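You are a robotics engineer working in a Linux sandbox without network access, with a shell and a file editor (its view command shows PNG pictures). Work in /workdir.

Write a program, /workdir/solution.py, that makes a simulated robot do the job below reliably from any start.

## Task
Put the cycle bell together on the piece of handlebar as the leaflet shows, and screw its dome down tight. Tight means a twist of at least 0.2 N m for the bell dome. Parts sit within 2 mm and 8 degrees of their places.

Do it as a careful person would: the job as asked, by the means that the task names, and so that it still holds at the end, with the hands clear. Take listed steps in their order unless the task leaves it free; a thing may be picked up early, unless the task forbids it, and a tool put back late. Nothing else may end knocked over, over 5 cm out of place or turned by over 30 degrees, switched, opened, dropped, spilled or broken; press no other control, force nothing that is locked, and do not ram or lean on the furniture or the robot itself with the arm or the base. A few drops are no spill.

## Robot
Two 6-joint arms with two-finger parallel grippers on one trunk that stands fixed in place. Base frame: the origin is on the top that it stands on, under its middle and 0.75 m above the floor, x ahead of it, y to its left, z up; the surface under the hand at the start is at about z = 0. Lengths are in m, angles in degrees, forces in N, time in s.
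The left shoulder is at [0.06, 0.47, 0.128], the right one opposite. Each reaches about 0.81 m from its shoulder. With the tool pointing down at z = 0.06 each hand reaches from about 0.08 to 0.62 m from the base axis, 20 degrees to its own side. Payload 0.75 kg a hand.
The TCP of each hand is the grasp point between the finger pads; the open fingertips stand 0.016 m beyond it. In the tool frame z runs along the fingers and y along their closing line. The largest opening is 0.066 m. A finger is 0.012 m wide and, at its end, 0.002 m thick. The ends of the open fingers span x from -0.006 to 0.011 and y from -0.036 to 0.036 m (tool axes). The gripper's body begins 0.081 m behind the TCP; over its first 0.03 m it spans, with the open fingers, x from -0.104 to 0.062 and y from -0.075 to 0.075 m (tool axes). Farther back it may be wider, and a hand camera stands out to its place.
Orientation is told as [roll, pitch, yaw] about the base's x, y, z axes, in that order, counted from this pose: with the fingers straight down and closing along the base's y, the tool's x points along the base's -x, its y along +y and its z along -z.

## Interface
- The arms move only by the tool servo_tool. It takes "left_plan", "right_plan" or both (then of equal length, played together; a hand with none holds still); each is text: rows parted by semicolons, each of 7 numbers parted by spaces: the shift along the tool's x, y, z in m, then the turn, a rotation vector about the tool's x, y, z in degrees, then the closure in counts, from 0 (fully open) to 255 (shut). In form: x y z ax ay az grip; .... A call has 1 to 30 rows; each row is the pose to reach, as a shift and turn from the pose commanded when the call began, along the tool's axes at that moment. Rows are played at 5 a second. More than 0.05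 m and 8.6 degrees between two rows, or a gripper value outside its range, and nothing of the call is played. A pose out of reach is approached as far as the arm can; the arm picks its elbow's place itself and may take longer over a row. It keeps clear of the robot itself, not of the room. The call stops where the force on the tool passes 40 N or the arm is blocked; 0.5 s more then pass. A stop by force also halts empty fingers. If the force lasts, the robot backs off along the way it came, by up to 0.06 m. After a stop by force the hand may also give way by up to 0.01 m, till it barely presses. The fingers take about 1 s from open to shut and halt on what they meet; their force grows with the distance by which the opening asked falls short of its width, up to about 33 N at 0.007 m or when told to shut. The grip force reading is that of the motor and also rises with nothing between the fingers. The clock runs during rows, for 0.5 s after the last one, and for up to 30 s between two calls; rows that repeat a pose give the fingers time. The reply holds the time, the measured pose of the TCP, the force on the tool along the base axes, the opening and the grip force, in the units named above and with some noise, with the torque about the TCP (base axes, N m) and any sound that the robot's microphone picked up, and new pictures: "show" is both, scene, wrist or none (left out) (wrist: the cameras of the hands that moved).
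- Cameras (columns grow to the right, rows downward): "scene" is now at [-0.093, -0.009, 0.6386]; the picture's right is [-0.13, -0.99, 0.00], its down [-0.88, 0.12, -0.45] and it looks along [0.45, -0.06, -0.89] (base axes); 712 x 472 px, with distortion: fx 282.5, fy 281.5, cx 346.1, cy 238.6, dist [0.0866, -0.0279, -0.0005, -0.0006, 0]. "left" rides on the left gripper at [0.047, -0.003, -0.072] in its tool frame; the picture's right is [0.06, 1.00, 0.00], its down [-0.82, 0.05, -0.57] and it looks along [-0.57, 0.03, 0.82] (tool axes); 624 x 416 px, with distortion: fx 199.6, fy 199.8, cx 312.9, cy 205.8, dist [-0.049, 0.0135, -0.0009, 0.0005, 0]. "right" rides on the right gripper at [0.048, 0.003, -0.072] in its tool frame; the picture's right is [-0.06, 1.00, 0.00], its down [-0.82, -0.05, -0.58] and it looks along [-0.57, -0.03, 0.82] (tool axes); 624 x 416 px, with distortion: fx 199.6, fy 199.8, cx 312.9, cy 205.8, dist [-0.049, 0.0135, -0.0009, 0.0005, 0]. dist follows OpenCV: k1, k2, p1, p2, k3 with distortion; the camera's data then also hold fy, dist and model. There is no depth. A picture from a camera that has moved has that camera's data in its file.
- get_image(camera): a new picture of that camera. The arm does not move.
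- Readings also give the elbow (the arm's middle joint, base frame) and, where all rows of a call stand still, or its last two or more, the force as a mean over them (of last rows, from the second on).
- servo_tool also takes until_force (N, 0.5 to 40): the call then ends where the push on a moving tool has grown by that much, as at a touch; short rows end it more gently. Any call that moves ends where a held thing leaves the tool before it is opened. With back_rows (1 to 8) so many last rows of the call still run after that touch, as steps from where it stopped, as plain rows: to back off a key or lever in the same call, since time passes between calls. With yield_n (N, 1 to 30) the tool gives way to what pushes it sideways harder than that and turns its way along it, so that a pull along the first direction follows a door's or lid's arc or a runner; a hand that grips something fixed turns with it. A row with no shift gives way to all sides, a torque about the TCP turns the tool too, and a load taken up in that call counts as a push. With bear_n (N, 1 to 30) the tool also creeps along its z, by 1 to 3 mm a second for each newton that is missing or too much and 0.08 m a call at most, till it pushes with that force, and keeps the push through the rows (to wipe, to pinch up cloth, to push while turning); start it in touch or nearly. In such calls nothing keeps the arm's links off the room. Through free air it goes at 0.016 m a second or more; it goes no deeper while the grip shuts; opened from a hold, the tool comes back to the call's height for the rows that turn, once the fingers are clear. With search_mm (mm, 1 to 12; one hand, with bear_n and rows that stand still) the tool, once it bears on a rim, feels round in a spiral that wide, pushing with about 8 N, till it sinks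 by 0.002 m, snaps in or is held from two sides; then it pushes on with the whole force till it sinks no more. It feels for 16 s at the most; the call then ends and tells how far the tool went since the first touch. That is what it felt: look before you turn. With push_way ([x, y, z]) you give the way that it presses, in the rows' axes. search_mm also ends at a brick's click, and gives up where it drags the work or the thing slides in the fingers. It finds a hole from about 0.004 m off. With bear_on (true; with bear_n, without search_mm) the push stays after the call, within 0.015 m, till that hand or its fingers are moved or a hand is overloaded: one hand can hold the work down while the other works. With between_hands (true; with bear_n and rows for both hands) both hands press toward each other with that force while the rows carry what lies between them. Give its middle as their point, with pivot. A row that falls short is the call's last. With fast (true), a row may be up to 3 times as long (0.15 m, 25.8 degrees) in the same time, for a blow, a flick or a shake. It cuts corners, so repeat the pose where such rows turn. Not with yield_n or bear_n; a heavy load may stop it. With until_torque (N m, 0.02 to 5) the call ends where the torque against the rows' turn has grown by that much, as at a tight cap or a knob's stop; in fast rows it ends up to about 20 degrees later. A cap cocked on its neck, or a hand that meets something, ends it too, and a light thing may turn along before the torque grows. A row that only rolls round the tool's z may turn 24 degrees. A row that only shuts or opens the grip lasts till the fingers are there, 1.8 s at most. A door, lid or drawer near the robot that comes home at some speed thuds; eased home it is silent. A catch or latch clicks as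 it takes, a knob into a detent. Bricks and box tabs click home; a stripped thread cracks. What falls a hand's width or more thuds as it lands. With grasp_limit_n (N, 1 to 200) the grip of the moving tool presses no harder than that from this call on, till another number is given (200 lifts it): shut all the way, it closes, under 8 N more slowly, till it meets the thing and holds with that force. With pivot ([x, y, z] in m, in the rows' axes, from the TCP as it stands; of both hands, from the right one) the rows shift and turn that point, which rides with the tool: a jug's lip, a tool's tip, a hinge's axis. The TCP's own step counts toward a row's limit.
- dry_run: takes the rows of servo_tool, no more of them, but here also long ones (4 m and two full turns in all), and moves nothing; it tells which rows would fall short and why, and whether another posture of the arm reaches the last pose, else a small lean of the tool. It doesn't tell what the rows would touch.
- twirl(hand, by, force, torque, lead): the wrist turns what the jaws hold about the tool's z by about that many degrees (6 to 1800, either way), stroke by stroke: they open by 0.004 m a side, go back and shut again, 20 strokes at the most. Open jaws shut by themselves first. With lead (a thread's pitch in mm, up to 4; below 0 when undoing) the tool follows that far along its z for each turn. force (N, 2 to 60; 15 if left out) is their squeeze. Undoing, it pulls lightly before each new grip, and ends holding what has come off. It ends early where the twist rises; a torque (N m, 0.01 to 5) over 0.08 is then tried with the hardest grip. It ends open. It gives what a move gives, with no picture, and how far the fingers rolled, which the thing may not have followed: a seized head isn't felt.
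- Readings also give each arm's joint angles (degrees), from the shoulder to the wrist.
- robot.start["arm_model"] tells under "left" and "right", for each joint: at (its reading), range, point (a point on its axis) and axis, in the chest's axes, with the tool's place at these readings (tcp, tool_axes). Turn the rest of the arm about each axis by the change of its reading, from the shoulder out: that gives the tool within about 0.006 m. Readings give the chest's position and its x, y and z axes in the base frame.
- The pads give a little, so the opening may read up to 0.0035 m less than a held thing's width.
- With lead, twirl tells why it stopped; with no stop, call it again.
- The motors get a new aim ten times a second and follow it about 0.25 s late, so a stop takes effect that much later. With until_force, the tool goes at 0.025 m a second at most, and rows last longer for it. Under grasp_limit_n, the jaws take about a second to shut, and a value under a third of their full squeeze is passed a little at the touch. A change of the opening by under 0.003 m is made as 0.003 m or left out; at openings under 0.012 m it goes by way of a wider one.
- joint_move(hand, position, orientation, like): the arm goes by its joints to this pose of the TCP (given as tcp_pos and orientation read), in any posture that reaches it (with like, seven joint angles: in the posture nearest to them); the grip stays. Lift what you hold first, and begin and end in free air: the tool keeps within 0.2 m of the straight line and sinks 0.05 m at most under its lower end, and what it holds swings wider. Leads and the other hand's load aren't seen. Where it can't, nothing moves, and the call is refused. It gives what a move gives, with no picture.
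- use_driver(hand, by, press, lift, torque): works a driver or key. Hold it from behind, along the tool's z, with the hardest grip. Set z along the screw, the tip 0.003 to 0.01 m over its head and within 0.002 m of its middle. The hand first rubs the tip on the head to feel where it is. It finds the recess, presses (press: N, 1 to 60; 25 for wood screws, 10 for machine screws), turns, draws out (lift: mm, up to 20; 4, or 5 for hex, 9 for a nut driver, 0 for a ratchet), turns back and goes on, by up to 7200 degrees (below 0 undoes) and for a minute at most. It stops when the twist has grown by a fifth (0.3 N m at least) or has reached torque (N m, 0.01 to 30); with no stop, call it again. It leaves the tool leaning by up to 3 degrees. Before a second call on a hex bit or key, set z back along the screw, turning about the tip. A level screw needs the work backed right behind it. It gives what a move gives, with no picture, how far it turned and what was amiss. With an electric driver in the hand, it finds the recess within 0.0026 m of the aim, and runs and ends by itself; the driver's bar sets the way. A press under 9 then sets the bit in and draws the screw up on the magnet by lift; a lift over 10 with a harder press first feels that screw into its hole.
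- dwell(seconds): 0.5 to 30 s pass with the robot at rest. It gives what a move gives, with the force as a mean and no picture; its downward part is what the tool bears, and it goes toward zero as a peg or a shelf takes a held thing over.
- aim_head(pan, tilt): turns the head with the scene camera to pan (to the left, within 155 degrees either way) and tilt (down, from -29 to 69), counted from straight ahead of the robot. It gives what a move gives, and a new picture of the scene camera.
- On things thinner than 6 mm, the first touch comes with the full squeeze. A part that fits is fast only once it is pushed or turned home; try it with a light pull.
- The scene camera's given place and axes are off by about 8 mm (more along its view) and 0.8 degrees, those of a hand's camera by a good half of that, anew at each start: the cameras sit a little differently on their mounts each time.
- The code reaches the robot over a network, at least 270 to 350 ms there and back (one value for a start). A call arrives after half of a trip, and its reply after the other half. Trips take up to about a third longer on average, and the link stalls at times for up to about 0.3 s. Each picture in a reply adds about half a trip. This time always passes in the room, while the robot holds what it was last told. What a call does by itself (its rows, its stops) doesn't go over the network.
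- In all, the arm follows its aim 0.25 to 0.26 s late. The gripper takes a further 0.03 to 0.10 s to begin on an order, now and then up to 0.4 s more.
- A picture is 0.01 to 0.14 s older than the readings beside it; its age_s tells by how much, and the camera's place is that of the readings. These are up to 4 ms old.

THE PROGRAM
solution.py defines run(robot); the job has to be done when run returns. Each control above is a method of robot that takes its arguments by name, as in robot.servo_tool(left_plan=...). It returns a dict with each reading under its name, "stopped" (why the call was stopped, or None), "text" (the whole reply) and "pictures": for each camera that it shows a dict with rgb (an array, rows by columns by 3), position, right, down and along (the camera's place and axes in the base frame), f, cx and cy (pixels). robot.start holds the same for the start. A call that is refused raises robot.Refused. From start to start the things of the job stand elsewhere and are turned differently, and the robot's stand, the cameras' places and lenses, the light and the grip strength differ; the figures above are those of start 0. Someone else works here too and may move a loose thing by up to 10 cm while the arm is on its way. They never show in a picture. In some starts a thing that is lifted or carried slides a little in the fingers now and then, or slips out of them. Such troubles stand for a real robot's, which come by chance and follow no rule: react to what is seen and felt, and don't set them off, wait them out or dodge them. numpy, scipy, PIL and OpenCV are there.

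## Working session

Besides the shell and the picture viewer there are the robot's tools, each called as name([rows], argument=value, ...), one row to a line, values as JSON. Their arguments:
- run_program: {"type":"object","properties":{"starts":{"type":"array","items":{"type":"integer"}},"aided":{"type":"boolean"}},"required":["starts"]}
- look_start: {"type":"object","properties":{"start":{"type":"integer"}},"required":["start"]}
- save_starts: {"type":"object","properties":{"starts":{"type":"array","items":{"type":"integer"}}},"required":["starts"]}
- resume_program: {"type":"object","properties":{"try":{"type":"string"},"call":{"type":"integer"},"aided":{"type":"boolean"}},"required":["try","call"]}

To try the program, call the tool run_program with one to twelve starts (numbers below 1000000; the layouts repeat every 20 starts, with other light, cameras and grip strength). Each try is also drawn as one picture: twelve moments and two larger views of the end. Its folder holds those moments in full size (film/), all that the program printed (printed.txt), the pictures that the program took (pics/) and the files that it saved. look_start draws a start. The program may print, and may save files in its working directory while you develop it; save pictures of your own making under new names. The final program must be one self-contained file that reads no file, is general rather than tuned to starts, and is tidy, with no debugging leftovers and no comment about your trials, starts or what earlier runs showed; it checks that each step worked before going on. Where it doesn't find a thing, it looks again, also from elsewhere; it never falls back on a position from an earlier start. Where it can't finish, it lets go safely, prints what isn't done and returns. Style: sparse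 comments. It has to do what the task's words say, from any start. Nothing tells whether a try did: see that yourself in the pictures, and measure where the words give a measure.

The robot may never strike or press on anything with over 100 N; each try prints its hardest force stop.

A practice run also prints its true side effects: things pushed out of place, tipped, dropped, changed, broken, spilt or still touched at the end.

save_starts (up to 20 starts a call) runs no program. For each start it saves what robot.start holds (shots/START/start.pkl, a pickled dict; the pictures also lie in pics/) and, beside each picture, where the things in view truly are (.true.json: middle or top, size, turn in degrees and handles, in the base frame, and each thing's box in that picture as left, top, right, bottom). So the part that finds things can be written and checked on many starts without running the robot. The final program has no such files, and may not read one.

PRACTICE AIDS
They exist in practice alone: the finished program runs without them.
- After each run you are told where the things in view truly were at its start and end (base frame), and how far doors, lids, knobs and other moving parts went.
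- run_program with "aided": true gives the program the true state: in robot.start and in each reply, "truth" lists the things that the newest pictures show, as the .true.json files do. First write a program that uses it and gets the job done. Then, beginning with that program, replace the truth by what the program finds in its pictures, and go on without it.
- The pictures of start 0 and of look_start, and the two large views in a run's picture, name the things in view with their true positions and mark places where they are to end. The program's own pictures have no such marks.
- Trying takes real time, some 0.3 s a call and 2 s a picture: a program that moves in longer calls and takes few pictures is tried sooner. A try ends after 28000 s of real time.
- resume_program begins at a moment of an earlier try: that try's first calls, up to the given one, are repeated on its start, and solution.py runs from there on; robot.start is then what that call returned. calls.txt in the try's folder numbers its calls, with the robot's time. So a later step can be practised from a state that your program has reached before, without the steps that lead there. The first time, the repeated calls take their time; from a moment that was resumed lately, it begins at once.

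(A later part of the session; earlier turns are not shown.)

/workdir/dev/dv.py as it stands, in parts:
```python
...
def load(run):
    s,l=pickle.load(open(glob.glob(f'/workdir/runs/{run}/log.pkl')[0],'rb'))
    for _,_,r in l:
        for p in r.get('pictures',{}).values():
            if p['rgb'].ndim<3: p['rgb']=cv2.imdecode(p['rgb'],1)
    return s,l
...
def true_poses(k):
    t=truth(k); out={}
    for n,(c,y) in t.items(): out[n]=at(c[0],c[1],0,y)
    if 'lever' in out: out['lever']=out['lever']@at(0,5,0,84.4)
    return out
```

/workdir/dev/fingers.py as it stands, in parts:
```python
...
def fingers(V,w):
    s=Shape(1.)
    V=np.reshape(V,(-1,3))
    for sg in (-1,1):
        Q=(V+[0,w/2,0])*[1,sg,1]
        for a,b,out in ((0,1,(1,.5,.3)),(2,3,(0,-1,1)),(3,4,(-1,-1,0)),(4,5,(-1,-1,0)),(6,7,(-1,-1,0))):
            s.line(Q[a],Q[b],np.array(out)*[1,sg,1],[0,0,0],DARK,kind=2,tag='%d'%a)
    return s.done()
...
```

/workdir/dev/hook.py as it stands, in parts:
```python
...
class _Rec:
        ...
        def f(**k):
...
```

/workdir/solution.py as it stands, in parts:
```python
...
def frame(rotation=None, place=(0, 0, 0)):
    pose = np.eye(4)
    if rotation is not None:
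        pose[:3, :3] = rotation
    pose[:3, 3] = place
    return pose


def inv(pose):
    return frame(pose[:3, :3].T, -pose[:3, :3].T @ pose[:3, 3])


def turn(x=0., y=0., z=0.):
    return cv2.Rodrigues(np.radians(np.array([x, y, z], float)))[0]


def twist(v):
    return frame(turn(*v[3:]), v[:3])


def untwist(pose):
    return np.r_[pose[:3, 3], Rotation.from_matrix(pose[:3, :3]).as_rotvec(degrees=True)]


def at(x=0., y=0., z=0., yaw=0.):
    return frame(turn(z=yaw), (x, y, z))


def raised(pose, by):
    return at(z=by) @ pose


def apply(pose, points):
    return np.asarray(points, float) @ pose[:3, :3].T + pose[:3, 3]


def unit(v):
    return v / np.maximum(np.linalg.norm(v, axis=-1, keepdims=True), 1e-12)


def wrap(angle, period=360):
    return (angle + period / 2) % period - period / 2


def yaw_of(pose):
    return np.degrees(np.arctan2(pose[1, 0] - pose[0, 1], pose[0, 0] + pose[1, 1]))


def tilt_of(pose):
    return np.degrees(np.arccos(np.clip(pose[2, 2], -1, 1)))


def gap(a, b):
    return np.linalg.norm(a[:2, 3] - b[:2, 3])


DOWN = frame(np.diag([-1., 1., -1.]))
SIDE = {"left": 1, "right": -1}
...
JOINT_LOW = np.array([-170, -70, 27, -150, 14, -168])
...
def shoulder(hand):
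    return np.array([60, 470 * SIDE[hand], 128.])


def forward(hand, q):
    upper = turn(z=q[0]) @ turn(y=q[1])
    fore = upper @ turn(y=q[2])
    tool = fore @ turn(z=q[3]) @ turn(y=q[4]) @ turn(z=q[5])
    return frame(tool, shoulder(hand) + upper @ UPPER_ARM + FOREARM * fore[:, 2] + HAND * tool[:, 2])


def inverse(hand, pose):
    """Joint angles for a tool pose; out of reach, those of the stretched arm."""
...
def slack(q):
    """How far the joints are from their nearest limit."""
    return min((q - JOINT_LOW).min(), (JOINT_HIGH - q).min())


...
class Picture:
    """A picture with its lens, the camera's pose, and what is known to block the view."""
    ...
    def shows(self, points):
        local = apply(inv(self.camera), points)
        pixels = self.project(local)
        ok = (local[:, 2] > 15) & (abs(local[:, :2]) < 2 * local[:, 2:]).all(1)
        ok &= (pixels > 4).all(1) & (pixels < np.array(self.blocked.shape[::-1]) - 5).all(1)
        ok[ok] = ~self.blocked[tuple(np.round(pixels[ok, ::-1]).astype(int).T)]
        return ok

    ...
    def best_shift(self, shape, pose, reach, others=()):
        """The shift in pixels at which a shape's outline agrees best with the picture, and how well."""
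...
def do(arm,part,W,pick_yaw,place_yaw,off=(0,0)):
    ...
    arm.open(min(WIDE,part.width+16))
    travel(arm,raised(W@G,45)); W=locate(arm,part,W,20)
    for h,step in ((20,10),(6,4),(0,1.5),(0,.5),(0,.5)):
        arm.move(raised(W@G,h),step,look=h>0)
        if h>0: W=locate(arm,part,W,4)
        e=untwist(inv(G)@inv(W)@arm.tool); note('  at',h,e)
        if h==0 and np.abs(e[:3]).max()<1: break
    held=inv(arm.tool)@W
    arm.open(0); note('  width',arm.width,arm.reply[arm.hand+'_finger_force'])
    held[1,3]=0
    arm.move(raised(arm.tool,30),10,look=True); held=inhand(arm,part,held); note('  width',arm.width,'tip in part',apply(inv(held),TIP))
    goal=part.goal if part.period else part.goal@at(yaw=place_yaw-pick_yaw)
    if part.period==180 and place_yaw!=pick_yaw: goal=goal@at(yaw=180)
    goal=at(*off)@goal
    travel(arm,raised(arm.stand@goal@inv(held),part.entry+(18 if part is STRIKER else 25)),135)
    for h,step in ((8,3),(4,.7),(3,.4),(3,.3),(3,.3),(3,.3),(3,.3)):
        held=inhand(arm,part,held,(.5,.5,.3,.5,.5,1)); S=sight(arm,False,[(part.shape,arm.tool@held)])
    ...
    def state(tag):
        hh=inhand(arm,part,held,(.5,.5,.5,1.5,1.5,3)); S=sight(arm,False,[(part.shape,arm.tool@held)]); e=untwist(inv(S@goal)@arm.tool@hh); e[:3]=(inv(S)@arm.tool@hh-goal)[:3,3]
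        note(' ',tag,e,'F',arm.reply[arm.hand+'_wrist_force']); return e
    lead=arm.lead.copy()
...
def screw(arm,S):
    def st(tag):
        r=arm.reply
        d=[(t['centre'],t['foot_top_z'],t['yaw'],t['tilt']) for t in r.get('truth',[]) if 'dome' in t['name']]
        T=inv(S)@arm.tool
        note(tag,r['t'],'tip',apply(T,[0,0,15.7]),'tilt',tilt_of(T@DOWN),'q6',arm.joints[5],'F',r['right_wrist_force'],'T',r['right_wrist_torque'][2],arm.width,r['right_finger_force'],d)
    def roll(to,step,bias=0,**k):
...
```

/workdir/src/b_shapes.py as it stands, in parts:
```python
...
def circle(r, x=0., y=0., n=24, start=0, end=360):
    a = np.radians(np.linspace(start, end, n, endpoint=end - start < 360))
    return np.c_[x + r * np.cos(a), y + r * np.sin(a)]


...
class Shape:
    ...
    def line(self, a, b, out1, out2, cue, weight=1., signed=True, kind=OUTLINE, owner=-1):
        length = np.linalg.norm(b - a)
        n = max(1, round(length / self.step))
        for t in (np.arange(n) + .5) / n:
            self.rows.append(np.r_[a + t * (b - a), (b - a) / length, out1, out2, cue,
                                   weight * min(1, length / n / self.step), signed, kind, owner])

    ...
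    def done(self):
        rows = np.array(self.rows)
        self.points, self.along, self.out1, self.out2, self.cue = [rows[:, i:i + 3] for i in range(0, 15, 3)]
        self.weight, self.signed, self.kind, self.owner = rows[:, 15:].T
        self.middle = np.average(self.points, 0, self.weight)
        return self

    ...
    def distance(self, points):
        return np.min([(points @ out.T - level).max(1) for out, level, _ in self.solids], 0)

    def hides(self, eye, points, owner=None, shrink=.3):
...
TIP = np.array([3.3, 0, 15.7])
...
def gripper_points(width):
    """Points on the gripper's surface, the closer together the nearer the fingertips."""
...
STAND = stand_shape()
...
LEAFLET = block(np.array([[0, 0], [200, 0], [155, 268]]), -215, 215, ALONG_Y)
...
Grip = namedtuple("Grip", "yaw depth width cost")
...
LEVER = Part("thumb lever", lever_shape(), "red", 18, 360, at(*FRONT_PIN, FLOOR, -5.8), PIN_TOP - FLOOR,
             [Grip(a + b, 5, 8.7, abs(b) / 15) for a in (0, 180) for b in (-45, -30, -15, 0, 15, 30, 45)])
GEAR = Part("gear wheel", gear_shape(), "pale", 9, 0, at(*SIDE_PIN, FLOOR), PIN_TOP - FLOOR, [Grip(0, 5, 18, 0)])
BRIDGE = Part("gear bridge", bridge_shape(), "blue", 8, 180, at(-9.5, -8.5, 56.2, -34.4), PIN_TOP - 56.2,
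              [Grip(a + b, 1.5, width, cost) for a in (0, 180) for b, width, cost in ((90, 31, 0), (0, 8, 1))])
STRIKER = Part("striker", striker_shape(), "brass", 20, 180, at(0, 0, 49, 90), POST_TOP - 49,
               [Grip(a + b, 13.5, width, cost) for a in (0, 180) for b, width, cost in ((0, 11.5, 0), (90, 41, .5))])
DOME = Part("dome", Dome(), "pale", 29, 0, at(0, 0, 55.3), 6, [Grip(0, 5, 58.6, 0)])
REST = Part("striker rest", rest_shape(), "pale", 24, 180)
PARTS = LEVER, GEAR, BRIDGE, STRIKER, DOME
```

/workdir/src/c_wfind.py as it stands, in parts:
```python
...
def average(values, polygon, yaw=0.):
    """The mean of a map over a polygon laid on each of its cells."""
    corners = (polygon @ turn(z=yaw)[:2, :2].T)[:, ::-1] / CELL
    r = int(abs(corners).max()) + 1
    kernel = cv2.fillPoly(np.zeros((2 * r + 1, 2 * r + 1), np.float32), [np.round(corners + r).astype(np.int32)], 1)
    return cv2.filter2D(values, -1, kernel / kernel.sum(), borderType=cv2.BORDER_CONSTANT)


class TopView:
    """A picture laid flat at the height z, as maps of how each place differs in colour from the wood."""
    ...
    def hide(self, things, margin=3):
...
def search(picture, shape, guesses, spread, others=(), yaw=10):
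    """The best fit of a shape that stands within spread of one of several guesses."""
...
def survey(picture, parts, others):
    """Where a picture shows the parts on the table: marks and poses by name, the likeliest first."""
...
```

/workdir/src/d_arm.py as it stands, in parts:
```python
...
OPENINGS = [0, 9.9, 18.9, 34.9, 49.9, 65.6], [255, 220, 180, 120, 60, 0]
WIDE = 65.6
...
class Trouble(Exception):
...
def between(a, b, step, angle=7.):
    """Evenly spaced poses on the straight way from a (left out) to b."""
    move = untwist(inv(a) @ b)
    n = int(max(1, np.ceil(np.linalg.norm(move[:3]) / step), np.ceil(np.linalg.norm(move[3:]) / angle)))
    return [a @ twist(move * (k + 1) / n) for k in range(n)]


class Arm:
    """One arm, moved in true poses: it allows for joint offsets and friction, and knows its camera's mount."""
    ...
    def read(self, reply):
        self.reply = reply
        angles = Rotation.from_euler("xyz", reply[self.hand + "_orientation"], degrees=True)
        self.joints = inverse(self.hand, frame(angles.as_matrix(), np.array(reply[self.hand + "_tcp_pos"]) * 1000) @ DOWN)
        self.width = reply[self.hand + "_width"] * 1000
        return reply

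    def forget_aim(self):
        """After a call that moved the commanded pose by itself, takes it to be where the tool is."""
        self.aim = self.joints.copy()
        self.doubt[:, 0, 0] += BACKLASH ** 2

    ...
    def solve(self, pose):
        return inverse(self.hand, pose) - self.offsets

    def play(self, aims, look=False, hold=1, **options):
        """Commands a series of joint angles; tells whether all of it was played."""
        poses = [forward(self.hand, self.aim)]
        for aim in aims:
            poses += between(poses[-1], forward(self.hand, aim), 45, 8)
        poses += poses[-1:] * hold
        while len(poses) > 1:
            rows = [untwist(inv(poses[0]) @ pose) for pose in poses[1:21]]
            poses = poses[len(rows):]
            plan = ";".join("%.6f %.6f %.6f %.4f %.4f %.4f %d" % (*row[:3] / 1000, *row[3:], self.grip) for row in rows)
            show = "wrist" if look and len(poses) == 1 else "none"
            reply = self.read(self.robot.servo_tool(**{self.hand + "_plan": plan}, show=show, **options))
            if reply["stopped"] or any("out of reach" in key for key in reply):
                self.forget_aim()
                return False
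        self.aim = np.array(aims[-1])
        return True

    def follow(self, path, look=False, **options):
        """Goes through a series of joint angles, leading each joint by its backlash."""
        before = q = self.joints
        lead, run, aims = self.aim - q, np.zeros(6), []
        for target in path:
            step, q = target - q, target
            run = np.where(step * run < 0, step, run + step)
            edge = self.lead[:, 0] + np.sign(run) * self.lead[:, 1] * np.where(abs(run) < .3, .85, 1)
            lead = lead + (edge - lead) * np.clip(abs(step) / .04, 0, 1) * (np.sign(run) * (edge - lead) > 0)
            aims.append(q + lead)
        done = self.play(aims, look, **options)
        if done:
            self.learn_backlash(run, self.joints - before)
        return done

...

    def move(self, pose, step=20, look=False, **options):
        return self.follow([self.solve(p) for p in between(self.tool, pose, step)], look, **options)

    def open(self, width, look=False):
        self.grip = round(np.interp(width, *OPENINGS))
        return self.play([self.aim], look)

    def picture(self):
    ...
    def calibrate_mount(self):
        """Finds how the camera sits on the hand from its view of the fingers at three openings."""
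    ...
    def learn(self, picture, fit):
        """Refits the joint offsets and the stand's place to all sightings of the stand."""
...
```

```bash
cd /workdir && python3 - <<'E'
s=open('src/b_shapes.py').read()
s=s.replace('''[Grip(a + b, 1.5, width, cost) for a in (0, 180) for b, width, cost in ((90, 31, 0), (0, 8, 1))])''','''[Grip(90, 1.5, 31, 0), Grip(0, 1.5, 8, 1)])''')
s=s.replace('''[Grip(a + b, 13.5, width, cost) for a in (0, 180) for b, width, cost in ((0, 11.5, 0), (90, 41, .5))])''','''[Grip(0, 13.5, 11.5, 0), Grip(90, 14, 41, .5)])''')
s=s.replace('''[Grip(a + b, 5, 8.7, abs(b) / 15) for a in (0, 180) for b in (-45, -30, -15, 0, 15, 30, 45)])''','''[Grip(yaw, 5, 8.7, abs(wrap(yaw, 180)) / 20) for yaw in range(0, 360, 20)])''')
s=s.replace('''        self.middle = np.average(self.points, 0, self.weight)
''','''        self.middle = np.average(self.points, 0, self.weight)
''')
s=s.replace('''        return np.min([(points @ out.T - level).max(1) for out, level, _ in self.solids], 0)
''','''        """How near the points come to the shape; 40 stands for anything farther."""
        least = 40.
        for out, level, corners in self.solids:
            near = points[((points > corners.min(0) - least) & (points < corners.max(0) + least)).all(1)]
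            least = (near @ out.T - level).max(1).min(initial=least)
        return least
''')
open('src/b_shapes.py','w').write(s)

s=open('src/d_arm.py').read()
s=s.replace('''    def follow(self, path, look=False, **options):''','''    def follow(self, path, look=False, touch=False):''')
s=s.replace('''        done = self.play(aims, look, **options)
        if done:
''','''        done = self.play(aims, look)
        if done and not touch:
''')
s=s.replace('''    def move(self, pose, step=20, look=False, **options):
        return self.follow([self.solve(p) for p in between(self.tool, pose, step)], look, **options)

    def open(self, width, look=False):
        self.grip = round(np.interp(width, *OPENINGS))
        return self.play([self.aim], look)
''','''    def line(self, a, b, step):
        return [self.solve(pose) for pose in between(a, b, step)]

    def move(self, pose, step=20, look=False, touch=False):
        return self.follow(self.line(self.tool, pose, step), look, touch)

    def relax(self, press=0.):
        """Aims at where the arm stands, or by press below it."""
        return self.play([inverse(self.hand, raised(forward(self.hand, self.joints + self.lead[:, 0]), -press))])

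    def open(self, width, look=False):
        self.grip = round(np.interp(width, *OPENINGS))
        return self.play([self.aim], look)

    def shut(self, force=200):
        self.grip = 255
        return self.play([self.aim], grasp_limit_n=force)

    def roll(self, to, step, **options):
        """Turns the last joint alone; tells whether it got there."""
        while abs(to - self.aim[5]) > .01:
            by = np.clip(to - self.aim[5], -170, 170)
            rows = np.linspace(0, by, int(min(30, np.ceil(abs(by) / step))) + 1)[1:]
            plan = ";".join("0 0 0 0 0 %.3f %d" % (row, self.grip) for row in rows)
            if self.read(self.robot.servo_tool(**{self.hand + "_plan": plan}, show="none", **options))["stopped"]:
                self.forget_aim()
                return False
            self.aim[5] += by
        return True

    def within_reach(self, pose, pull=0):
        """The pose drawn toward the shoulder by pull, and farther if the arm would be stretched."""
        inward = unit((shoulder(self.hand) - pose[:3, 3]) * [1, 1, 0])
        while self.solve(at(*inward * pull) @ pose)[2] < JOINT_LOW[2] + 3 and pull < 300:
            pull += 4
        return at(*inward * pull) @ pose
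''')
s=s.replace('''            if reply["stopped"] or any("out of reach" in key for key in reply):''','''            if reply["stopped"] or "out of reach" in reply["text"]:''')
open('src/d_arm.py','w').write(s)
E
grep -rh -i 'reach' runs/*/notes.txt runs/*/printed.txt | cut -c1-260 | sort | uniq | head -5
cat > src/e_plan.py <<'E'
# ---------------------------------------------------------------- planning

LEANS = (0, -12, 12, -24, 24, -36, 36)
NO_WAY = 100.

# hold: the tool's pose on the part; start, end: the part's poses before and after.
Way = namedtuple("Way", "cost arm grip hold start end")


def backed(pose, by):
    return pose @ at(z=-by)


def hold_on(grip, lean):
    """The tool's pose on a part; leaning, it grips nearer to the lower corner of its fingertips."""
    contact = TIP - [2.5 * np.clip(lean / 24, -1, 1), 0, 0]
    depth = grip.depth + 2 * abs(np.sin(np.radians(lean)))
    return at(0, 0, depth, grip.yaw) @ frame(turn(y=lean)) @ DOWN @ frame(None, -contact)


def crowding(points, things):
    """A cost for how near the points come to things, each with the margin that it should be given."""
    cost = 0.
    for shape, pose, margin in things:
        distance = shape.distance(apply(inv(pose), points))
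        cost += 6 * max(0, 1 - distance / margin) ** 2 + NO_WAY * (distance < 0)
    return cost


def rate(arm, tool, width, things, rise):
    """A cost for bringing the tool to a pose from rise above it."""
    room = min(slack(arm.solve(pose)) for pose in (tool, raised(tool, rise)))
    if room < 2:
        return NO_WAY
    points = apply(tool, gripper_points(min(round(width), 66)))
    return max(0, 10 - room) / 8 + crowding(points, things) + NO_WAY * (points[:, 2].min() < 0)


def holds(arm, part, pose, things, spare, rise, choices=None):
    """For each grip and lean, its cost on the part at pose and the best of the poses that look the same."""
    found = {}
    for grip, lean in [(g, a) for g in part.grips for a in LEANS] if choices is None else choices:
        hold = hold_on(grip, lean)
        twins = [pose @ at(yaw=yaw) for yaw in range(0, 360, part.period or 15)]
        costs = [rate(arm, twin @ hold, grip.width + spare, things, rise) + abs(arm.solve(twin @ hold)[5]) / 500 for twin in twins]
        if min(costs) < NO_WAY:
            found[grip, lean] = min(costs) + grip.cost / 2 + abs(lean) / 24, twins[np.argmin(costs)]
    return found


def best_way(arm, starts, ends):
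    ways = [Way(starts[key][0] + ends[key][0], arm, key[0], hold_on(*key), starts[key][1], ends[key][1])
            for key in starts if key in ends]
    return min(ways, key=lambda way: way.cost, default=Way(NO_WAY, *[None] * 5))


def cheapest(found, count=8):
    return sorted(found, key=lambda key: found[key][0])[:count]


def route(arm, target, points, things):
    """Joint angles on a way to the target that keeps the points (in the tool's frame) clear of things."""
    best, ends = (np.inf, None), (arm.tool, target)
    lowest = [apply(pose, points)[:, 2].min() for pose in ends]
    # On the way a thing may be as near as it is at either end.
    things = [(shape, pose, np.clip(min(shape.distance(apply(inv(pose) @ end, points)) for end in ends) - 1, 1, margin + 8))
              for shape, pose, margin in things]
    for pull, height in [(p, h) for p in (0, 50, 120) for h in (20, 45, 70, 105, 140)]:
        a, b = [arm.within_reach(raised(pose, max(0, height - low)), pull) for pose, low in zip(ends, lowest)]
        qa, qb = arm.solve(a), arm.solve(b)
        across = np.linspace(qa, qb, int(max(abs(qb - qa).max() / 7, gap(a, b) / 25)) + 2)[1:]
        path = arm.line(ends[0], a, 15) + list(across) + arm.line(b, target, 15)
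        cost = height / 200 + pull / 100
        for q in path:
            swept = apply(forward(arm.hand, q + arm.offsets), points)
            cost += crowding(swept, things) + max(0, min(*lowest, 15) - 1 - swept[:, 2].min()) + NO_WAY * (slack(q) < 0)
            if cost > best[0]:
                break
        best = min(best, (cost, path), key=lambda b: b[0])
    if best[0] >= NO_WAY:
        raise Trouble("the %s hand has no clear way" % arm.hand)
    return best[1]


E
cat > src/f_job.py <<'E'
# ---------------------------------------------------------------- the job

HEAD_AIMS = (0, 58), (-20, 50), (20, 50), (0, 68)
SPARE_TO_PICK, SPARE_TO_LET_GO = 14, 5


class Load:
    """A part in the fingers."""

    def __init__(self, arm, part, grip, held):
        self.arm, self.part, self.grip, self.held = arm, part, grip, held
        self.settled, self.width = held, arm.width

    @property
    def pose(self):
        return self.arm.tool @ self.held

    def tool_for(self, pose):
        return pose @ inv(self.held)

    def check(self):
        if abs(self.arm.width - self.grip.width + 1) > 3.5:
            raise Trouble("the %s is not in the fingers" % self.part.name)

    def look(self):
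        """Sees how the part sits in the fingers now, also if it has slid."""
        self.check()
        tool, picture, shape = self.arm.tool, self.arm.picture(), self.part.shape
        pads = tool @ frame(None, TIP - [0, 0, 3])
        guess = tool @ self.settled
        fit = picture.fit(shape, guess, (.7, .4, .7, .7, 1.5, 3), axes=pads)
        slides = [np.zeros(6)] + [sign * v for v in np.diag([3., 0, 3, 0, 12, 10])[[0, 2, 4, 5]] for sign in (-1, 1)]
        slid = max([picture.fit(shape, guess, (3, .5, 2, 1.5, 8, 10), (6, 4, 3, 2, 2), start=pads @ twist(v) @ inv(pads) @ guess, axes=pads)
                    for v in slides], key=lambda f: f.quality)
        note("   held", untwist(inv(pads) @ fit.pose @ inv(guess) @ pads), fit.quality, "loose", untwist(inv(pads) @ slid.pose @ inv(guess) @ pads), slid.quality)
        if slid.quality > fit.quality * 1.15 + .05:
            fit, self.settled = slid, inv(tool) @ slid.pose
            note("   SLID")
        self.held = inv(tool) @ fit.pose
        return fit.quality


class Job:
    def __init__(self, robot):
        self.robot = robot
        self.arms = [Arm(robot, hand) for hand in SIDE]
        self.stand = self.leaflet = None
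        self.scene_shift = np.zeros(3)
        self.loose = [*PARTS, REST]
        self.places, self.misleading = {}, []
        self.seated = []
        self.tight = False

    # ------------------------------------------------------------ knowing the table

    def stand_for(self, arm):
        return self.stand if arm is None or arm.stand is None else arm.stand

    def fixtures(self, arm=None, stand=None):
        stand = self.stand_for(arm) if stand is None else stand
        return [(STAND, stand)] + [(part.shape, stand @ pose) for part, pose in self.seated]

    def obstacles(self, arm, but=None, near=4):
        return ([(*thing, near) for thing in self.fixtures(arm)] + [(*thing, 15) for thing in ROBOT] + [(LEAFLET, self.leaflet, 25)]
                + [(part.shape, self.places[part.name], 6) for part in self.loose if part is not but and part.name in self.places])

    def scene(self, aim):
        picture = Picture(self.robot.aim_head(pan=aim[0], tilt=aim[1])["pictures"]["scene"])
        picture.camera[:3, 3] += self.scene_shift
        return picture

    def find_stand(self):
        for aim in HEAD_AIMS:
            view = TopView(self.scene(aim))
            self.leaflet = view.leaflet()
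            if self.leaflet is not None:
                view.hide([(LEAFLET, self.leaflet)], 7)
                fit = view.stand()
                if fit is not None and fit.quality > .4:
                    self.stand = at(*fit.pose[:2, 3], 0, yaw_of(fit.pose))
                    return self.note_places(view.picture)
        raise Trouble("the stand and the leaflet were not found")

    def note_places(self, picture, arm=None, least=.17):
        """Takes the places of the loose things from a picture; returns the names of those that it shows."""
        found = survey(picture, self.loose, self.fixtures(arm) + [(LEAFLET, self.leaflet)])
        shown = []
        for name, options in found.items():
            options = [(mark, pose) for mark, pose in options if mark > least and
                       not (arm is None and any(name == n and gap(pose, p) < 15 for n, p in self.misleading))]
            if options:
                note("  sees", name, options[0][0], options[0][1][:3, 3], yaw_of(options[0][1]), "moved", gap(options[0][1], self.places.get(name, options[0][1])))
                self.places[name] = options[0][1]
                shown.append(name)
        return shown

    def scan(self, aim=HEAD_AIMS[0]):
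        for arm in self.arms:
            self.park(arm)
        picture = self.scene(aim)
        leaflet = TopView(picture).leaflet()
        self.leaflet = self.leaflet if leaflet is None else leaflet
        return self.note_places(picture)

    def seek(self, part):
        """Looks for a part with the head's camera, then with the hands' behind the stand and all over the table."""
        if part.name in self.scan() or part.name in self.places:
            return
        spots = [apply(self.stand, (60, y, 0))[:2] for y in (0, -70, 70)] + [self.stand[:2, 3]]
        spots += [(x, y) for y in (-80, 80, -240, 240) for x in (110, 260, 410)]
        for x, y in spots:
            arm = self.arms[int(y < 0)]
            self.take_turn(arm)
            view = self.viewpoint(arm, (x, y, 0), 170, (90, -90, 0, 180))
            if view is not None:
                self.travel(arm, view)
                if part.name in self.note_places(arm.picture(), arm, .35):
                    return
        if not any(part.name in self.scan(aim) for aim in HEAD_AIMS[1:]):
            raise Trouble("the %s was not found" % part.name)

    # ------------------------------------------------------------ moving about

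    def travel(self, arm, target, load=None, look=True):
        points = gripper_points(round(arm.width))
        if load:
            points = np.r_[points, apply(load.held, np.concatenate([s[2] for s in load.part.shape.solids]))]
        if not arm.follow(route(arm, target, points, self.obstacles(arm, load and load.part, 6)), look):
            raise Trouble("the %s hand was stopped on its way: %s" % (arm.hand, arm.reply["stopped"]))

    def park(self, arm):
        home = at(250, 370 * SIDE[arm.hand], 230) @ DOWN
        if self.stand is None:
            arm.move(home, 35)
        elif gap(arm.tool, home) > 40:
            self.travel(arm, home, look=False)

    def viewpoint(self, arm, point, distance, spins):
        """A pose from which the tool points at a point, as upright as the arm's reach allows."""
        heading = np.degrees(np.arctan2(*(np.array(point) - shoulder(arm.hand))[1::-1]))
        for lean in range(0, 60, 10):
            for spin in spins:
                pose = at(*point, heading) @ frame(turn(y=-lean)) @ at(0, 0, distance + lean, spin) @ DOWN
                if rate(arm, pose, WIDE, self.obstacles(arm, near=20), 10) < 1.5:
                    return pose

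    def take_turn(self, arm):
        """Parks the other arm; on its first turn, an arm learns its own errors from views of the stand."""
        self.park(self.arms[arm is self.arms[0]])
        if len(arm.sightings) >= 4:
            return
        if arm.stand is None:
            self.park(arm)
            arm.calibrate_mount()
        first = not any(other.sightings for other in self.arms)
        for distance, spin in ((120, 0), (90, 70), (90, -70), (85, 0), (110, 35), (110, -35), (140, 0)):
            view = self.viewpoint(arm, self.stand_for(arm)[:3, 3] + [0, 0, 40], distance, [spin])
            if view is None or len(arm.sightings) >= 4:
                continue
            self.travel(arm, view)
            picture, guess = arm.picture(), self.stand_for(arm)
            others = self.fixtures(arm)[1:] if len(arm.sightings) > 1 else []
            start = search(picture, STAND, [guess @ at(yaw=yaw) for yaw in (-6, -3, 0, 3, 6)], 36, others).pose
            fit = picture.fit(STAND, guess, (15, 15, 10, 4, 4, 4), (8, 6, 4, 3, 2, 2), others, start)
            note("  calib", arm.hand, untwist(inv(guess) @ fit.pose), fit.quality, fit.seen)
            if fit.quality > .45:
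                arm.learn(picture, fit)
        if len(arm.sightings) < 3:
            raise Trouble("the %s camera does not show the stand" % arm.hand)
        note("  stand", arm.stand[:2, 3], yaw_of(arm.stand), "offsets", arm.offsets)
        if first:
            shift = arm.stand[:3, 3] - self.stand[:3, 3]
            self.scene_shift += shift
            self.stand, self.leaflet = arm.stand, at(*shift) @ self.leaflet
            self.places = {name: at(*shift) @ pose for name, pose in self.places.items()}

    def sight(self, arm, load=None):
        """The stand's pose as the hand's camera sees it now."""
        others = self.fixtures(arm)[1:] + ([(load.part.shape, load.pose)] if load else [])
        picture = arm.picture()
        fit = picture.fit(STAND, arm.stand, (1, 1, 1, .3, .3, .3), (4, 3, 2, 2), others)
        if fit.quality < .55:
            start = picture.slid(arm.stand, picture.best_shift(STAND, arm.stand, 14, others)[0], 20)
            fit = max(fit, picture.fit(STAND, arm.stand, (4, 4, 3, 1, 1, 1), (6, 4, 3, 2, 2), others, start), key=lambda f: f.quality)
        note("   sight", untwist(inv(arm.stand) @ fit.pose), fit.quality, fit.seen)
        if fit.quality < .3:
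            raise Trouble("the stand is not where it was")
        return fit.pose

    # ------------------------------------------------------------ choosing how

    def plan(self, part):
        """The best way to bring a part to its place, or else to a spot from where that is easy. Tells which."""
        starts, ends = [], []
        for arm in self.arms:
            things = self.obstacles(arm, part)
            starts.append(holds(arm, part, self.places[part.name], things, SPARE_TO_PICK, 20))
            ends.append(holds(arm, part, self.stand_for(arm) @ part.goal, things, SPARE_TO_LET_GO, part.entry + 12))
        direct = min(map(best_way, self.arms, starts, ends), key=lambda way: way.cost + (way.arm is not None and not way.arm.sightings))
        best = direct.cost - 4, direct, True
        things = self.obstacles(None, part, 30)
        spots = [at(x, y) for x in range(110, 400, 35) for y in range(-175, 176, 35)]
        spots = [s for s in spots if crowding(apply(s, np.c_[circle(part.radius + 30, n=24), np.full(24, 2)]), things) < .5]
        spots.sort(key=lambda s: max(gap(s, at(*shoulder(hand))) for hand in SIDE))
        for pose in [spot @ at(yaw=yaw) for spot in spots[:6] for yaw in range(0, part.period or 1, 30)]:
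            if best[0] < 1.5:
                break
            def ways(others):
                return [best_way(arm, found, holds(arm, part, pose, things, SPARE_TO_PICK, 20, cheapest(found))) for arm, found in zip(self.arms, others)]
            there, onward = [min(ways(others), key=lambda way: way.cost) for others in (starts, ends)]
            if there.cost + onward.cost < best[0]:
                best = there.cost + onward.cost, there, False
        if best[1].arm is None:
            raise Trouble("no hand can take the %s where it lies" % part.name)
        note(" plan", best[1].arm.hand, "final" if best[2] else "RELAY", best[1].cost, best[1].grip, "lean", tilt_of(best[1].hold @ DOWN), "yaws", yaw_of(best[1].start @ best[1].hold @ DOWN), yaw_of(best[1].end @ best[1].hold @ DOWN), best[1].end[:2, 3])
        return best[1:]

    # ------------------------------------------------------------ picking and placing

    def inspect(self, part, way):
        """Looks at a part from above with the hand that is to take it."""
        arm, expected = way.arm, self.places[part.name]
        self.take_turn(arm)
        arm.open(way.grip.width + SPARE_TO_PICK + 10)
        expected = self.places[part.name]
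        tool = at(*(expected - way.start)[:2, 3]) @ way.start @ way.hold
        self.travel(arm, arm.within_reach(backed(tool, 85 / abs(tool[2, 2]))))
        if part.name not in self.note_places(arm.picture(), arm, .3):
            self.misleading.append((part.name, self.places.pop(part.name)))
            raise Trouble("the %s is not where it was seen" % part.name)
        return gap(self.places[part.name], expected) < 30

    def refit(self, arm, part, pose):
        picture, others = arm.picture(), self.fixtures(arm)
        start = picture.slid(pose, picture.best_shift(part.shape, pose, 8, others)[0], part.shape.middle[2])
        fit = picture.fit(part.shape, pose, (3, 3, .7, .3, .3, 5 if part.period else .01), (4, 3, 2, 2), others, start)
        note("  refit", untwist(inv(pose) @ fit.pose), fit.quality, "at", fit.pose[:3, 3])
        if fit.quality < .3:
            raise Trouble("the %s has moved" % part.name)
        return fit.pose

    def close_in(self, arm, tool, tolerance=(1., 1.2)):
        for step in (1.5, .6, .5, .5):
            arm.move(tool, step, touch=tool[2, 3] < 20 and step < 1)
            miss = (arm.tool - tool)[:3, 3]
            note("  at", miss)
            if np.hypot(*miss[:2]) < tolerance[0] and abs(miss[2]) < tolerance[1]:
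                break

    def grasp(self, arm, part, grip, pose):
        hold = inv(pose) @ arm.tool
        arm.relax()
        arm.shut()
        note("  width", arm.width, arm.reply[arm.hand + "_finger_force"])
        held = inv(hold)
        held[1, 3] = 0
        load = Load(arm, part, grip, held)
        load.check()
        return load

    def pick(self, part, way):
        arm, pose = way.arm, way.start
        arm.open(way.grip.width + SPARE_TO_PICK)
        self.travel(arm, arm.within_reach(backed(pose @ way.hold, 32)))
        pose = self.refit(arm, part, pose)
        arm.move(backed(pose @ way.hold, 10), 5, look=True)
        pose = self.refit(arm, part, pose)
        self.close_in(arm, pose @ way.hold)
        load = self.grasp(arm, part, way.grip, pose)
        if not arm.move(raised(arm.tool, 18), 4, look=True):
            raise Trouble("the %s slipped" % part.name)
        load.look()
        return load

    def let_go(self, load):
        arm = load.arm
        arm.relax()
        arm.open(load.grip.width + SPARE_TO_LET_GO)
        clear = raised(arm.tool, 12)
        arm.follow(arm.line(arm.tool, clear, 1.5) + arm.line(clear, arm.within_reach(raised(clear, 22)), 8), look=True)

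    def put_down(self, load, pose):
        arm = load.arm
        self.travel(arm, load.tool_for(raised(pose, 12)), load)
        load.look()
        for _ in range(3):
            arm.move(load.tool_for(raised(pose, -1)), 1.5, touch=True)
            if load.pose[2, 3] < 1:
                break
        self.places[load.part.name] = at(*load.pose[:2, 3], 0, yaw_of(load.pose))
        self.let_go(load)

    def offset(self, load, goal):
        """Looks; gives the goal in the base frame and the held part's shift and turn from it."""
        load.look()
        stand = self.sight(load.arm, load)
        seen = inv(stand) @ load.pose
        note("  offset", (seen - goal)[:3, 3], untwist(inv(goal) @ seen)[3:], "over entry", (seen - goal)[2, 3] - load.part.entry, load.arm.reply[load.arm.hand + "_wrist_force"])
        return stand @ goal, (seen - goal)[:3, 3], wrap(yaw_of(seen) - yaw_of(goal))

    def insert(self, load, goal):
        """Lines a part up over its pin and lowers it, again if it comes to rest on the pin's top."""
        arm, entry = load.arm, load.part.entry
        self.travel(arm, arm.within_reach(load.tool_for(raised(arm.stand @ goal, max(entry + 14, 28)))), load)
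        for attempt, nudge in enumerate([(0, 0), (0, 0), *circle(1, n=4), *circle(1.8, n=6, start=30, end=390)]):
            aim = at(*nudge) @ goal
            for k, (height, step) in enumerate([(7, 2), (4, .6)] + [(3.5, .35)] * 5):
                target, shift, yaw = self.offset(load, aim)
                if np.hypot(*shift[:2]) < .4 + .07 * k and 1 < shift[2] - entry < 7 and abs(yaw) < 2:
                    break
                arm.move(load.tool_for(raised(target, entry + height)), step, look=True)
            arm.move(load.tool_for(raised(target, max(entry - 6, -1))), .6, look=True, touch=True)
            for _ in range(3):
                target, shift, yaw = self.offset(load, goal)
                if shift[2] < 1.2 or shift[2] > entry - 2.5 and _ > 0:
                    break
                arm.move(load.tool_for(raised(target, -1.5)), 1.5, look=True, touch=True)
            else:
                target, shift, yaw = self.offset(load, goal)
            if shift[2] < min(4.5, entry - 2.5):
                return
            note("  NOT IN")
            arm.move(raised(arm.tool, entry + 5 - shift[2]), 1.5, look=True, touch=True)
        raise Trouble("the %s does not go onto its pin" % load.part.name)

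    def seen_on_stand(self, arm, part, goal):
        stand, picture = self.sight(arm), arm.picture()
        others = [thing for thing in self.fixtures(stand=stand)[1:] if thing[0] is not part.shape]
        sigma = (.7, .7, 2, 2, 2, 8 if part.period else .01)
        starts = [stand @ raised(goal, z) @ at(yaw=yaw) for z in (0, 4) for yaw in ((-20, -10, 0, 10, 20) if part.period else (0,))]
        fit = max([picture.fit(part.shape, stand @ goal, sigma, (4, 3, 2, 2), others, start) for start in starts], key=lambda f: f.quality)
        seen = inv(stand) @ fit.pose
        note("  RESULT", part.name, (seen - goal)[:3, 3], untwist(inv(goal) @ seen)[3:], fit.quality)
        return seen if fit.quality > .3 else None

    def mount(self, part):
        self.seek(part)
        inspected = None
        for _ in range(8):
            way, final = self.plan(part)
            if way.arm is not inspected:
                inspected = way.arm if self.inspect(part, way) else None
                continue
            load = self.pick(part, way)
            if not final:
                self.put_down(load, way.end)
                inspected = None
                continue
            goal = inv(way.arm.stand) @ way.end
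            self.insert(load, goal)
            self.let_go(load)
            self.loose.remove(part)
            self.seated.append((part, goal))
            del self.places[part.name]
            self.seen_on_stand(way.arm, part, goal)
            return
        raise Trouble("the %s could not be brought into reach" % part.name)

    # ------------------------------------------------------------ screwing

    def over_dome(self, arm, stand, roll, height):
        pose = stand @ raised(DOME.goal, height + TIP[2]) @ DOWN
        return pose @ at(yaw=roll - arm.solve(pose)[5])

    def screw(self):
        arm = max(self.arms, key=lambda a: slack(a.solve(self.over_dome(a, self.stand, 0, 25))))
        self.take_turn(arm)
        arm.open(WIDE)
        self.travel(arm, arm.within_reach(self.over_dome(arm, arm.stand, -150, 34)))
        turned = 0
        for stroke in range(8):
            depth = 7 - min(turned, 1100) / 450
            arm.move(self.over_dome(arm, self.sight(arm), -150, depth + 14), 4, look=True)
            self.close_in(arm, self.over_dome(arm, self.sight(arm), -150, depth), (1, 1.5))
            arm.relax()
            arm.shut(18)
            arm.relax(press=4 if turned < 400 else 1)
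            start = arm.joints[5]
            free = arm.roll(150, 10, until_torque=.2)
            turned += arm.joints[5] - start
            note("  stroke", turned, arm.width, arm.reply[arm.hand + "_finger_force"], "tip", apply(inv(arm.stand) @ arm.tool, [0, 0, 15.7]), arm.reply[arm.hand + "_wrist_torque"])
            if not free:
                for _ in range(8):
                    arm.roll(arm.aim[5] + 1.5, .5)
                    note("   tighten", arm.joints[5], arm.reply[arm.hand + "_wrist_torque"][2])
                self.tight = True
            arm.relax()
            arm.open(WIDE)
            arm.move(arm.within_reach(raised(arm.tool, 20)), 4, look=not free)
            if not free:
                return self.seen_on_stand(arm, LEVER, LEVER.goal), self.seen_on_stand(arm, DOME, DOME.goal)
            arm.roll(-150, 20)

    def work(self):
        for arm in self.arms:
            self.park(arm)
        self.find_stand()
        for part in PARTS:
            for attempt in range(4):
                note("=====", part.name)
                try:
                    self.mount(part)
                    break
                except Trouble as trouble:
                    note("TROUBLE", trouble)
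                    print("trouble:", trouble)
                    for arm in self.arms:
                        if arm.grip == 255 and arm.width > 3:
                            return
                        if arm.tool[2, 3] < 150:
                            arm.open(30)
                            arm.move(arm.within_reach(raised(arm.tool, 30)), 5)
            else:
                return
        self.screw()
        for arm in self.arms:
            self.park(arm)


def run(robot):
    Job(robot).work()
E
cat > dev/build.sh <<'E'
#!/bin/bash
cd /workdir; cat src/*.py > solution.py; [ -n "$1" ] && echo "RESUME=('$1',$2)" >> solution.py; cat dev/hook.py >> solution.py; python3 -m py_compile solution.py
E
chmod +x dev/build.sh
cat > /tmp/p.py <<'E'
exec(open('/workdir/dev/dv.py').read())
import time,types
P=dict(lever=LEVER,gear=GEAR,bridge=BRIDGE,striker=STRIKER,dome=DOME,rest=REST)
SY=[-20,30,30,-20,30,30,-70,30,30,-20,-20,30,-20,30,-70,30,-120,-20,30,30]
def note(*a): pass
for k in range(20):
    t0=time.time(); t=true_poses(k)
    J=Job(types.SimpleNamespace(start=pickle.load(open(f'shots/{k}/start.pkl','rb'))))
    J.stand=at(t['rest'][0,3]+40,SY[k]); J.leaflet=t['leaflet']@at(0,-96,0,90); J.places={q.name:t[n] for n,q in P.items()}
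    s='%2d'%k
    for q in PARTS:
        s+=' | '
        for it in range(3):
            try: w,fin=J.plan(q)
            except Trouble: s+='NONE'; break
            s+='%s%.1f g%d l%d'%(w.arm.hand[0].upper(),w.cost,w.grip.yaw,round(tilt_of(w.hold@DOWN))); w.arm.sightings=[1]
            if fin: s+=' y%d'%yaw_of(w.end@w.hold@DOWN); break
            J.places[q.name]=w.end; s+=' >(%d,%d) '%tuple(w.end[:2,3])
        J.loose.remove(q); J.seated.append((q,q.goal))
    print(s,'%.0fs'%(time.time()-t0),[round(slack(a.solve(J.over_dome(a,J.stand,0,25)))) for a in J.arms])
E
python3 /tmp/p.py
```

```text
 0 | L1.2 g180 l0 y174 | L1.3 g0 l12 y-59 | R2.7 g90 l0 y55 | R0.7 g90 l0 y0 | L1.0 g0 l12 y-59 2s [-16, 21]
 1 | R2.1 g180 l12 y174 | L0.1 g0 l0 y-59 | L3.9 g90 l0 y-124 | L2.7 g90 l24 y0 | L0.0 g0 l0 y-59 2s [26, -16]
 2 | L0.3 g0 l0 y-5 | L1.0 g0 l0 y-59 | R2.8 g90 l0 y55 | L0.7 g90 l0 y0 | R0.2 g0 l0 y-14 2s [34, 10]
 3 | L0.2 g0 l0 y-5 | L0.0 g0 l0 y-59 | L2.8 g90 l0 y-124 | R0.7 g90 l0 y0 | R0.0 g0 l0 y59 2s [29, 37]
 4 | L0.3 g180 l0 y174 | R1.2 g0 l12 y105 | R4.0 g90 l12 y55 | L1.1 g90 l0 y0 | L0.0 g0 l0 y-59 2s [26, -16]
 5 | L0.4 g180 l0 y174 | L0.0 g0 l0 y-59 | R1.2 g0 l0 >(145,-35) R2.7 g90 l0 y55 | R1.6 g90 l0 y180 | L0.0 g0 l0 y-59 4s [34, 10]
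 6 | R0.2 g0 l0 y-5 | R0.3 g0 l0 y-59 | R2.9 g90 l0 y55 | R0.8 g90 l0 y0 | R0.0 g0 l0 y59 2s [-10, 46]
 7 | L0.2 g0 l0 y-5 | L0.0 g0 l0 y-59 | R4.0 g90 l12 y55 | R2.7 g90 l12 y180 | L0.0 g0 l0 y-59 2s [26, -16]
 8 | L0.3 g0 l0 y-5 | R1.2 g0 l12 y105 | R4.8 g90 l12 y55 | L1.7 g90 l12 y0 | L0.0 g0 l0 y-59 2s [26, -16]
 9 | L1.0 g180 l0 y174 | R0.3 g0 l0 y-59 | R2.7 g90 l0 y55 | R0.7 g90 l0 y0 | R0.0 g0 l0 y59 2s [-16, 21]
10 | R0.3 g0 l0 y-5 | L0.1 g0 l0 y-59 | R1.3 g0 l0 >(110,-105) R2.7 g90 l0 y55 | R0.8 g90 l0 y0 | R0.0 g0 l0 y75 4s [33, 41]
11 | L0.3 g0 l0 y-5 | L1.3 g0 l12 y-59 | L3.0 g90 l0 y-124 | L0.8 g90 l0 y0 | L0.0 g0 l0 y-75 2s [43, 31]
12 | R0.4 g180 l0 y174 | R0.3 g0 l0 y-59 | R2.7 g90 l0 y55 | R0.7 g90 l0 y0 | L0.0 g0 l0 y-59 2s [17, 32]
13 | L0.3 g0 l0 y-5 | R0.4 g0 l0 y-59 | L2.8 g90 l0 y-124 | L0.7 g90 l0 y0 | L0.0 g0 l0 y-59 2s [34, 10]
14 | R0.8 g180 l0 y174 | R0.4 g0 l0 y-59 | R10.3 g90 l36 y55 | R2.7 g90 l12 y0 | R0.2 g0 l0 y59 3s [-16, 41]
15 | L0.4 g180 l0 y174 | L0.1 g0 l0 y-59 | R2.7 g90 l0 y55 | L0.7 g90 l0 y0 | L0.0 g0 l0 y-59 2s [34, 10]
16 | R1.8 g180 l12 y174 | R3.2 g0 l36 y90 | R2.6 g90 l0 y55 | R0.7 g90 l0 y0 | R0.0 g0 l0 y45 2s [-16, 43]
17 | R0.3 g0 l0 y-5 | R2.1 g0 l24 y105 | R2.6 g90 l0 y55 | L1.9 g90 l12 y180 | R0.0 g0 l0 y59 2s [-16, 21]
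18 | R0.4 g0 l0 y-5 | R0.3 g0 l0 y-59 | R2.7 g90 l0 y55 | R0.7 g90 l0 y0 | R0.0 g0 l0 y59 2s [39, 24]
19 | L0.5 g180 l0 y174 | L0.3 g0 l0 y-59 | L3.3 g90 l0 y-124 | R7.0 g0 l24 y90 | L0.0 g0 l0 y-75 4s [43, 31]
```

```bash
cd /workdir && dev/build.sh
```

```text
(no output)
```

run_program(starts=[100,101,105,114], aided=true)

```text
start 100: the program ran to its end; ended at 534 s after 202 calls; force stops 0; side effects: none; picture: runs/014_start100/film.png
truly, at the start (base frame, m): red thumb lever middle [0.385, 0.186, 0.008], turned -175.0 degrees; cream gear wheel middle [0.201, 0.15, 0.005], turned 69.0 degrees; blue gear bridge middle [0.416, -0.118, 0.003], turned -88.0 degrees; bell striker middle [0.354, -0.156, 0.011], turned -21.0 degrees; bell dome middle [0.306, 0.148, 0.015], turned -46.0 degrees; striker rest middle [0.335, -0.23, 0.01], turned -90.0 degrees; bell leaflet middle [0.644, -0.034, 0.133], turned -92.0 degrees; scrap tray middle [0.37, 0.52, 0.013], turned -90.0 degrees
truly, at the end (base frame, m): red thumb lever middle [0.351, -0.023, 0.054], turned -91.0 degrees; bell dome middle [0.375, -0.02, 0.068], turned -53.0 degrees; striker rest middle [0.335, -0.23, 0.01], turned -90.0 degrees; scrap tray middle [0.37, 0.52, 0.013], turned -90.0 degrees; new seal middle [0.28, 0.6, 0.007], turned -90.0 degrees; cracked seal middle [0.465, 0.59, 0.007], turned -90.0 degrees
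calls 202 pics 95 t 534.0 cpu 37

start 101: the program ran to its end; ended at 165 s after 52 calls; force stops 0; side effects: none; picture: runs/014_start101/film.png
truly, at the start (base frame, m): red thumb lever middle [0.506, -0.051, 0.008], turned 2.0 degrees; cream gear wheel middle [0.32, 0.238, 0.005], turned 69.0 degrees; blue gear bridge middle [0.446, 0.026, 0.003], turned -48.0 degrees; bell striker middle [0.495, 0.073, 0.011], turned 44.0 degrees; bell dome middle [0.277, -0.063, 0.015], turned -24.0 degrees; striker rest middle [0.335, -0.18, 0.01], turned -90.0 degrees; bell leaflet middle [0.646, 0.118, 0.133], turned -91.0 degrees
truly, at the end (base frame, m): red thumb lever middle [0.519, -0.081, 0.009], turned -103.0 degrees; cream gear wheel middle [0.32, 0.238, 0.005], turned 69.0 degrees; blue gear bridge middle [0.446, 0.026, 0.003], turned -48.0 degrees; bell striker middle [0.495, 0.073, 0.011], turned 44.0 degrees; bell dome middle [0.277, -0.063, 0.015], turned -24.0 degrees; striker rest middle [0.335, -0.18, 0.01], turned -90.0 degrees; bell leaflet middle [0.646, 0.118, 0.133], turned -91.0 degrees; scrap tray middle [0.37, 0.57, 0.013], turned -90.0 degrees; new seal middle [0.28, 0.65, 0.007], turned -90.0 degrees; cracked seal middle [0.465, 0.64, 0.007], turned -90.0 degrees
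trouble: the right hand was stopped on its way: stopped in row 9 (right hand): the held thing left the tool; the commanded pose is now the measured one
trouble: the thumb lever has moved
trouble: the thumb lever has moved
trouble: the thumb lever has moved
calls 52 pics 22 t 164.5 cpu 33

start 105: the program ran to its end; ended at 530 s after 209 calls; force stops 0; side effects: none; picture: runs/014_start105/film.png
truly, at the start (base frame, m): red thumb lever middle [0.407, 0.059, 0.008], turned -5.0 degrees; cream gear wheel middle [0.24, 0.069, 0.005], turned -100.0 degrees; blue gear bridge middle [0.362, -0.058, 0.003], turned -71.0 degrees; bell striker middle [0.423, -0.075, 0.011], turned -3.0 degrees; bell dome middle [0.134, 0.086, 0.015], turned -131.0 degrees; striker rest middle [0.285, -0.18, 0.01], turned -90.0 degrees; bell leaflet middle [0.566, -0.062, 0.133], turned -91.0 degrees
truly, at the end (base frame, m): red thumb lever middle [0.301, 0.027, 0.054], turned -88.0 degrees; bell dome middle [0.325, 0.03, 0.068], turned -129.0 degrees; striker rest middle [0.285, -0.18, 0.01], turned -90.0 degrees; scrap tray middle [0.32, 0.57, 0.013], turned -90.0 degrees; new seal middle [0.23, 0.65, 0.007], turned -90.0 degrees; cracked seal middle [0.415, 0.64, 0.007], turned -90.0 degrees
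calls 209 pics 92 t 529.6 cpu 40

start 114: the program ran to its end; ended at 225 s after 75 calls; force stops 0; side effects: none; picture: runs/014_start114/film.png
truly, at the start (base frame, m): red thumb lever middle [0.208, 0.094, 0.008], turned 70.0 degrees; cream gear wheel middle [0.259, -0.054, 0.005], turned -124.0 degrees; blue gear bridge middle [0.365, -0.125, 0.003], turned -66.0 degrees; bell striker middle [0.277, 0.08, 0.011], turned -120.0 degrees; bell dome middle [0.438, -0.051, 0.015], turned -29.0 degrees; striker rest middle [0.285, -0.28, 0.01], turned -90.0 degrees; bell leaflet middle [0.589, -0.07, 0.133], turned -90.0 degrees; scrap tray middle [0.32, 0.47, 0.013], turned -90.0 degrees
truly, at the end (base frame, m): red thumb lever middle [0.301, -0.073, 0.054], turned -89.0 degrees; cream gear wheel middle [0.325, -0.085, 0.051], turned 56.0 degrees; blue gear bridge middle [0.365, -0.125, 0.003], turned -66.0 degrees; bell striker middle [0.277, 0.08, 0.011], turned -120.0 degrees; bell dome middle [0.438, -0.051, 0.015], turned -29.0 degrees; striker rest middle [0.285, -0.28, 0.01], turned -90.0 degrees; scrap tray middle [0.32, 0.47, 0.013], turned -90.0 degrees; new seal middle [0.23, 0.55, 0.007], turned -90.0 degrees; cracked seal middle [0.415, 0.54, 0.007], turned -90.0 degrees
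trouble: no hand can take the gear bridge where it lies
trouble: no hand can take the gear bridge where it lies
trouble: no hand can take the gear bridge where it lies
trouble: no hand can take the gear bridge where it lies
calls 75 pics 43 t 224.8 cpu 30
```

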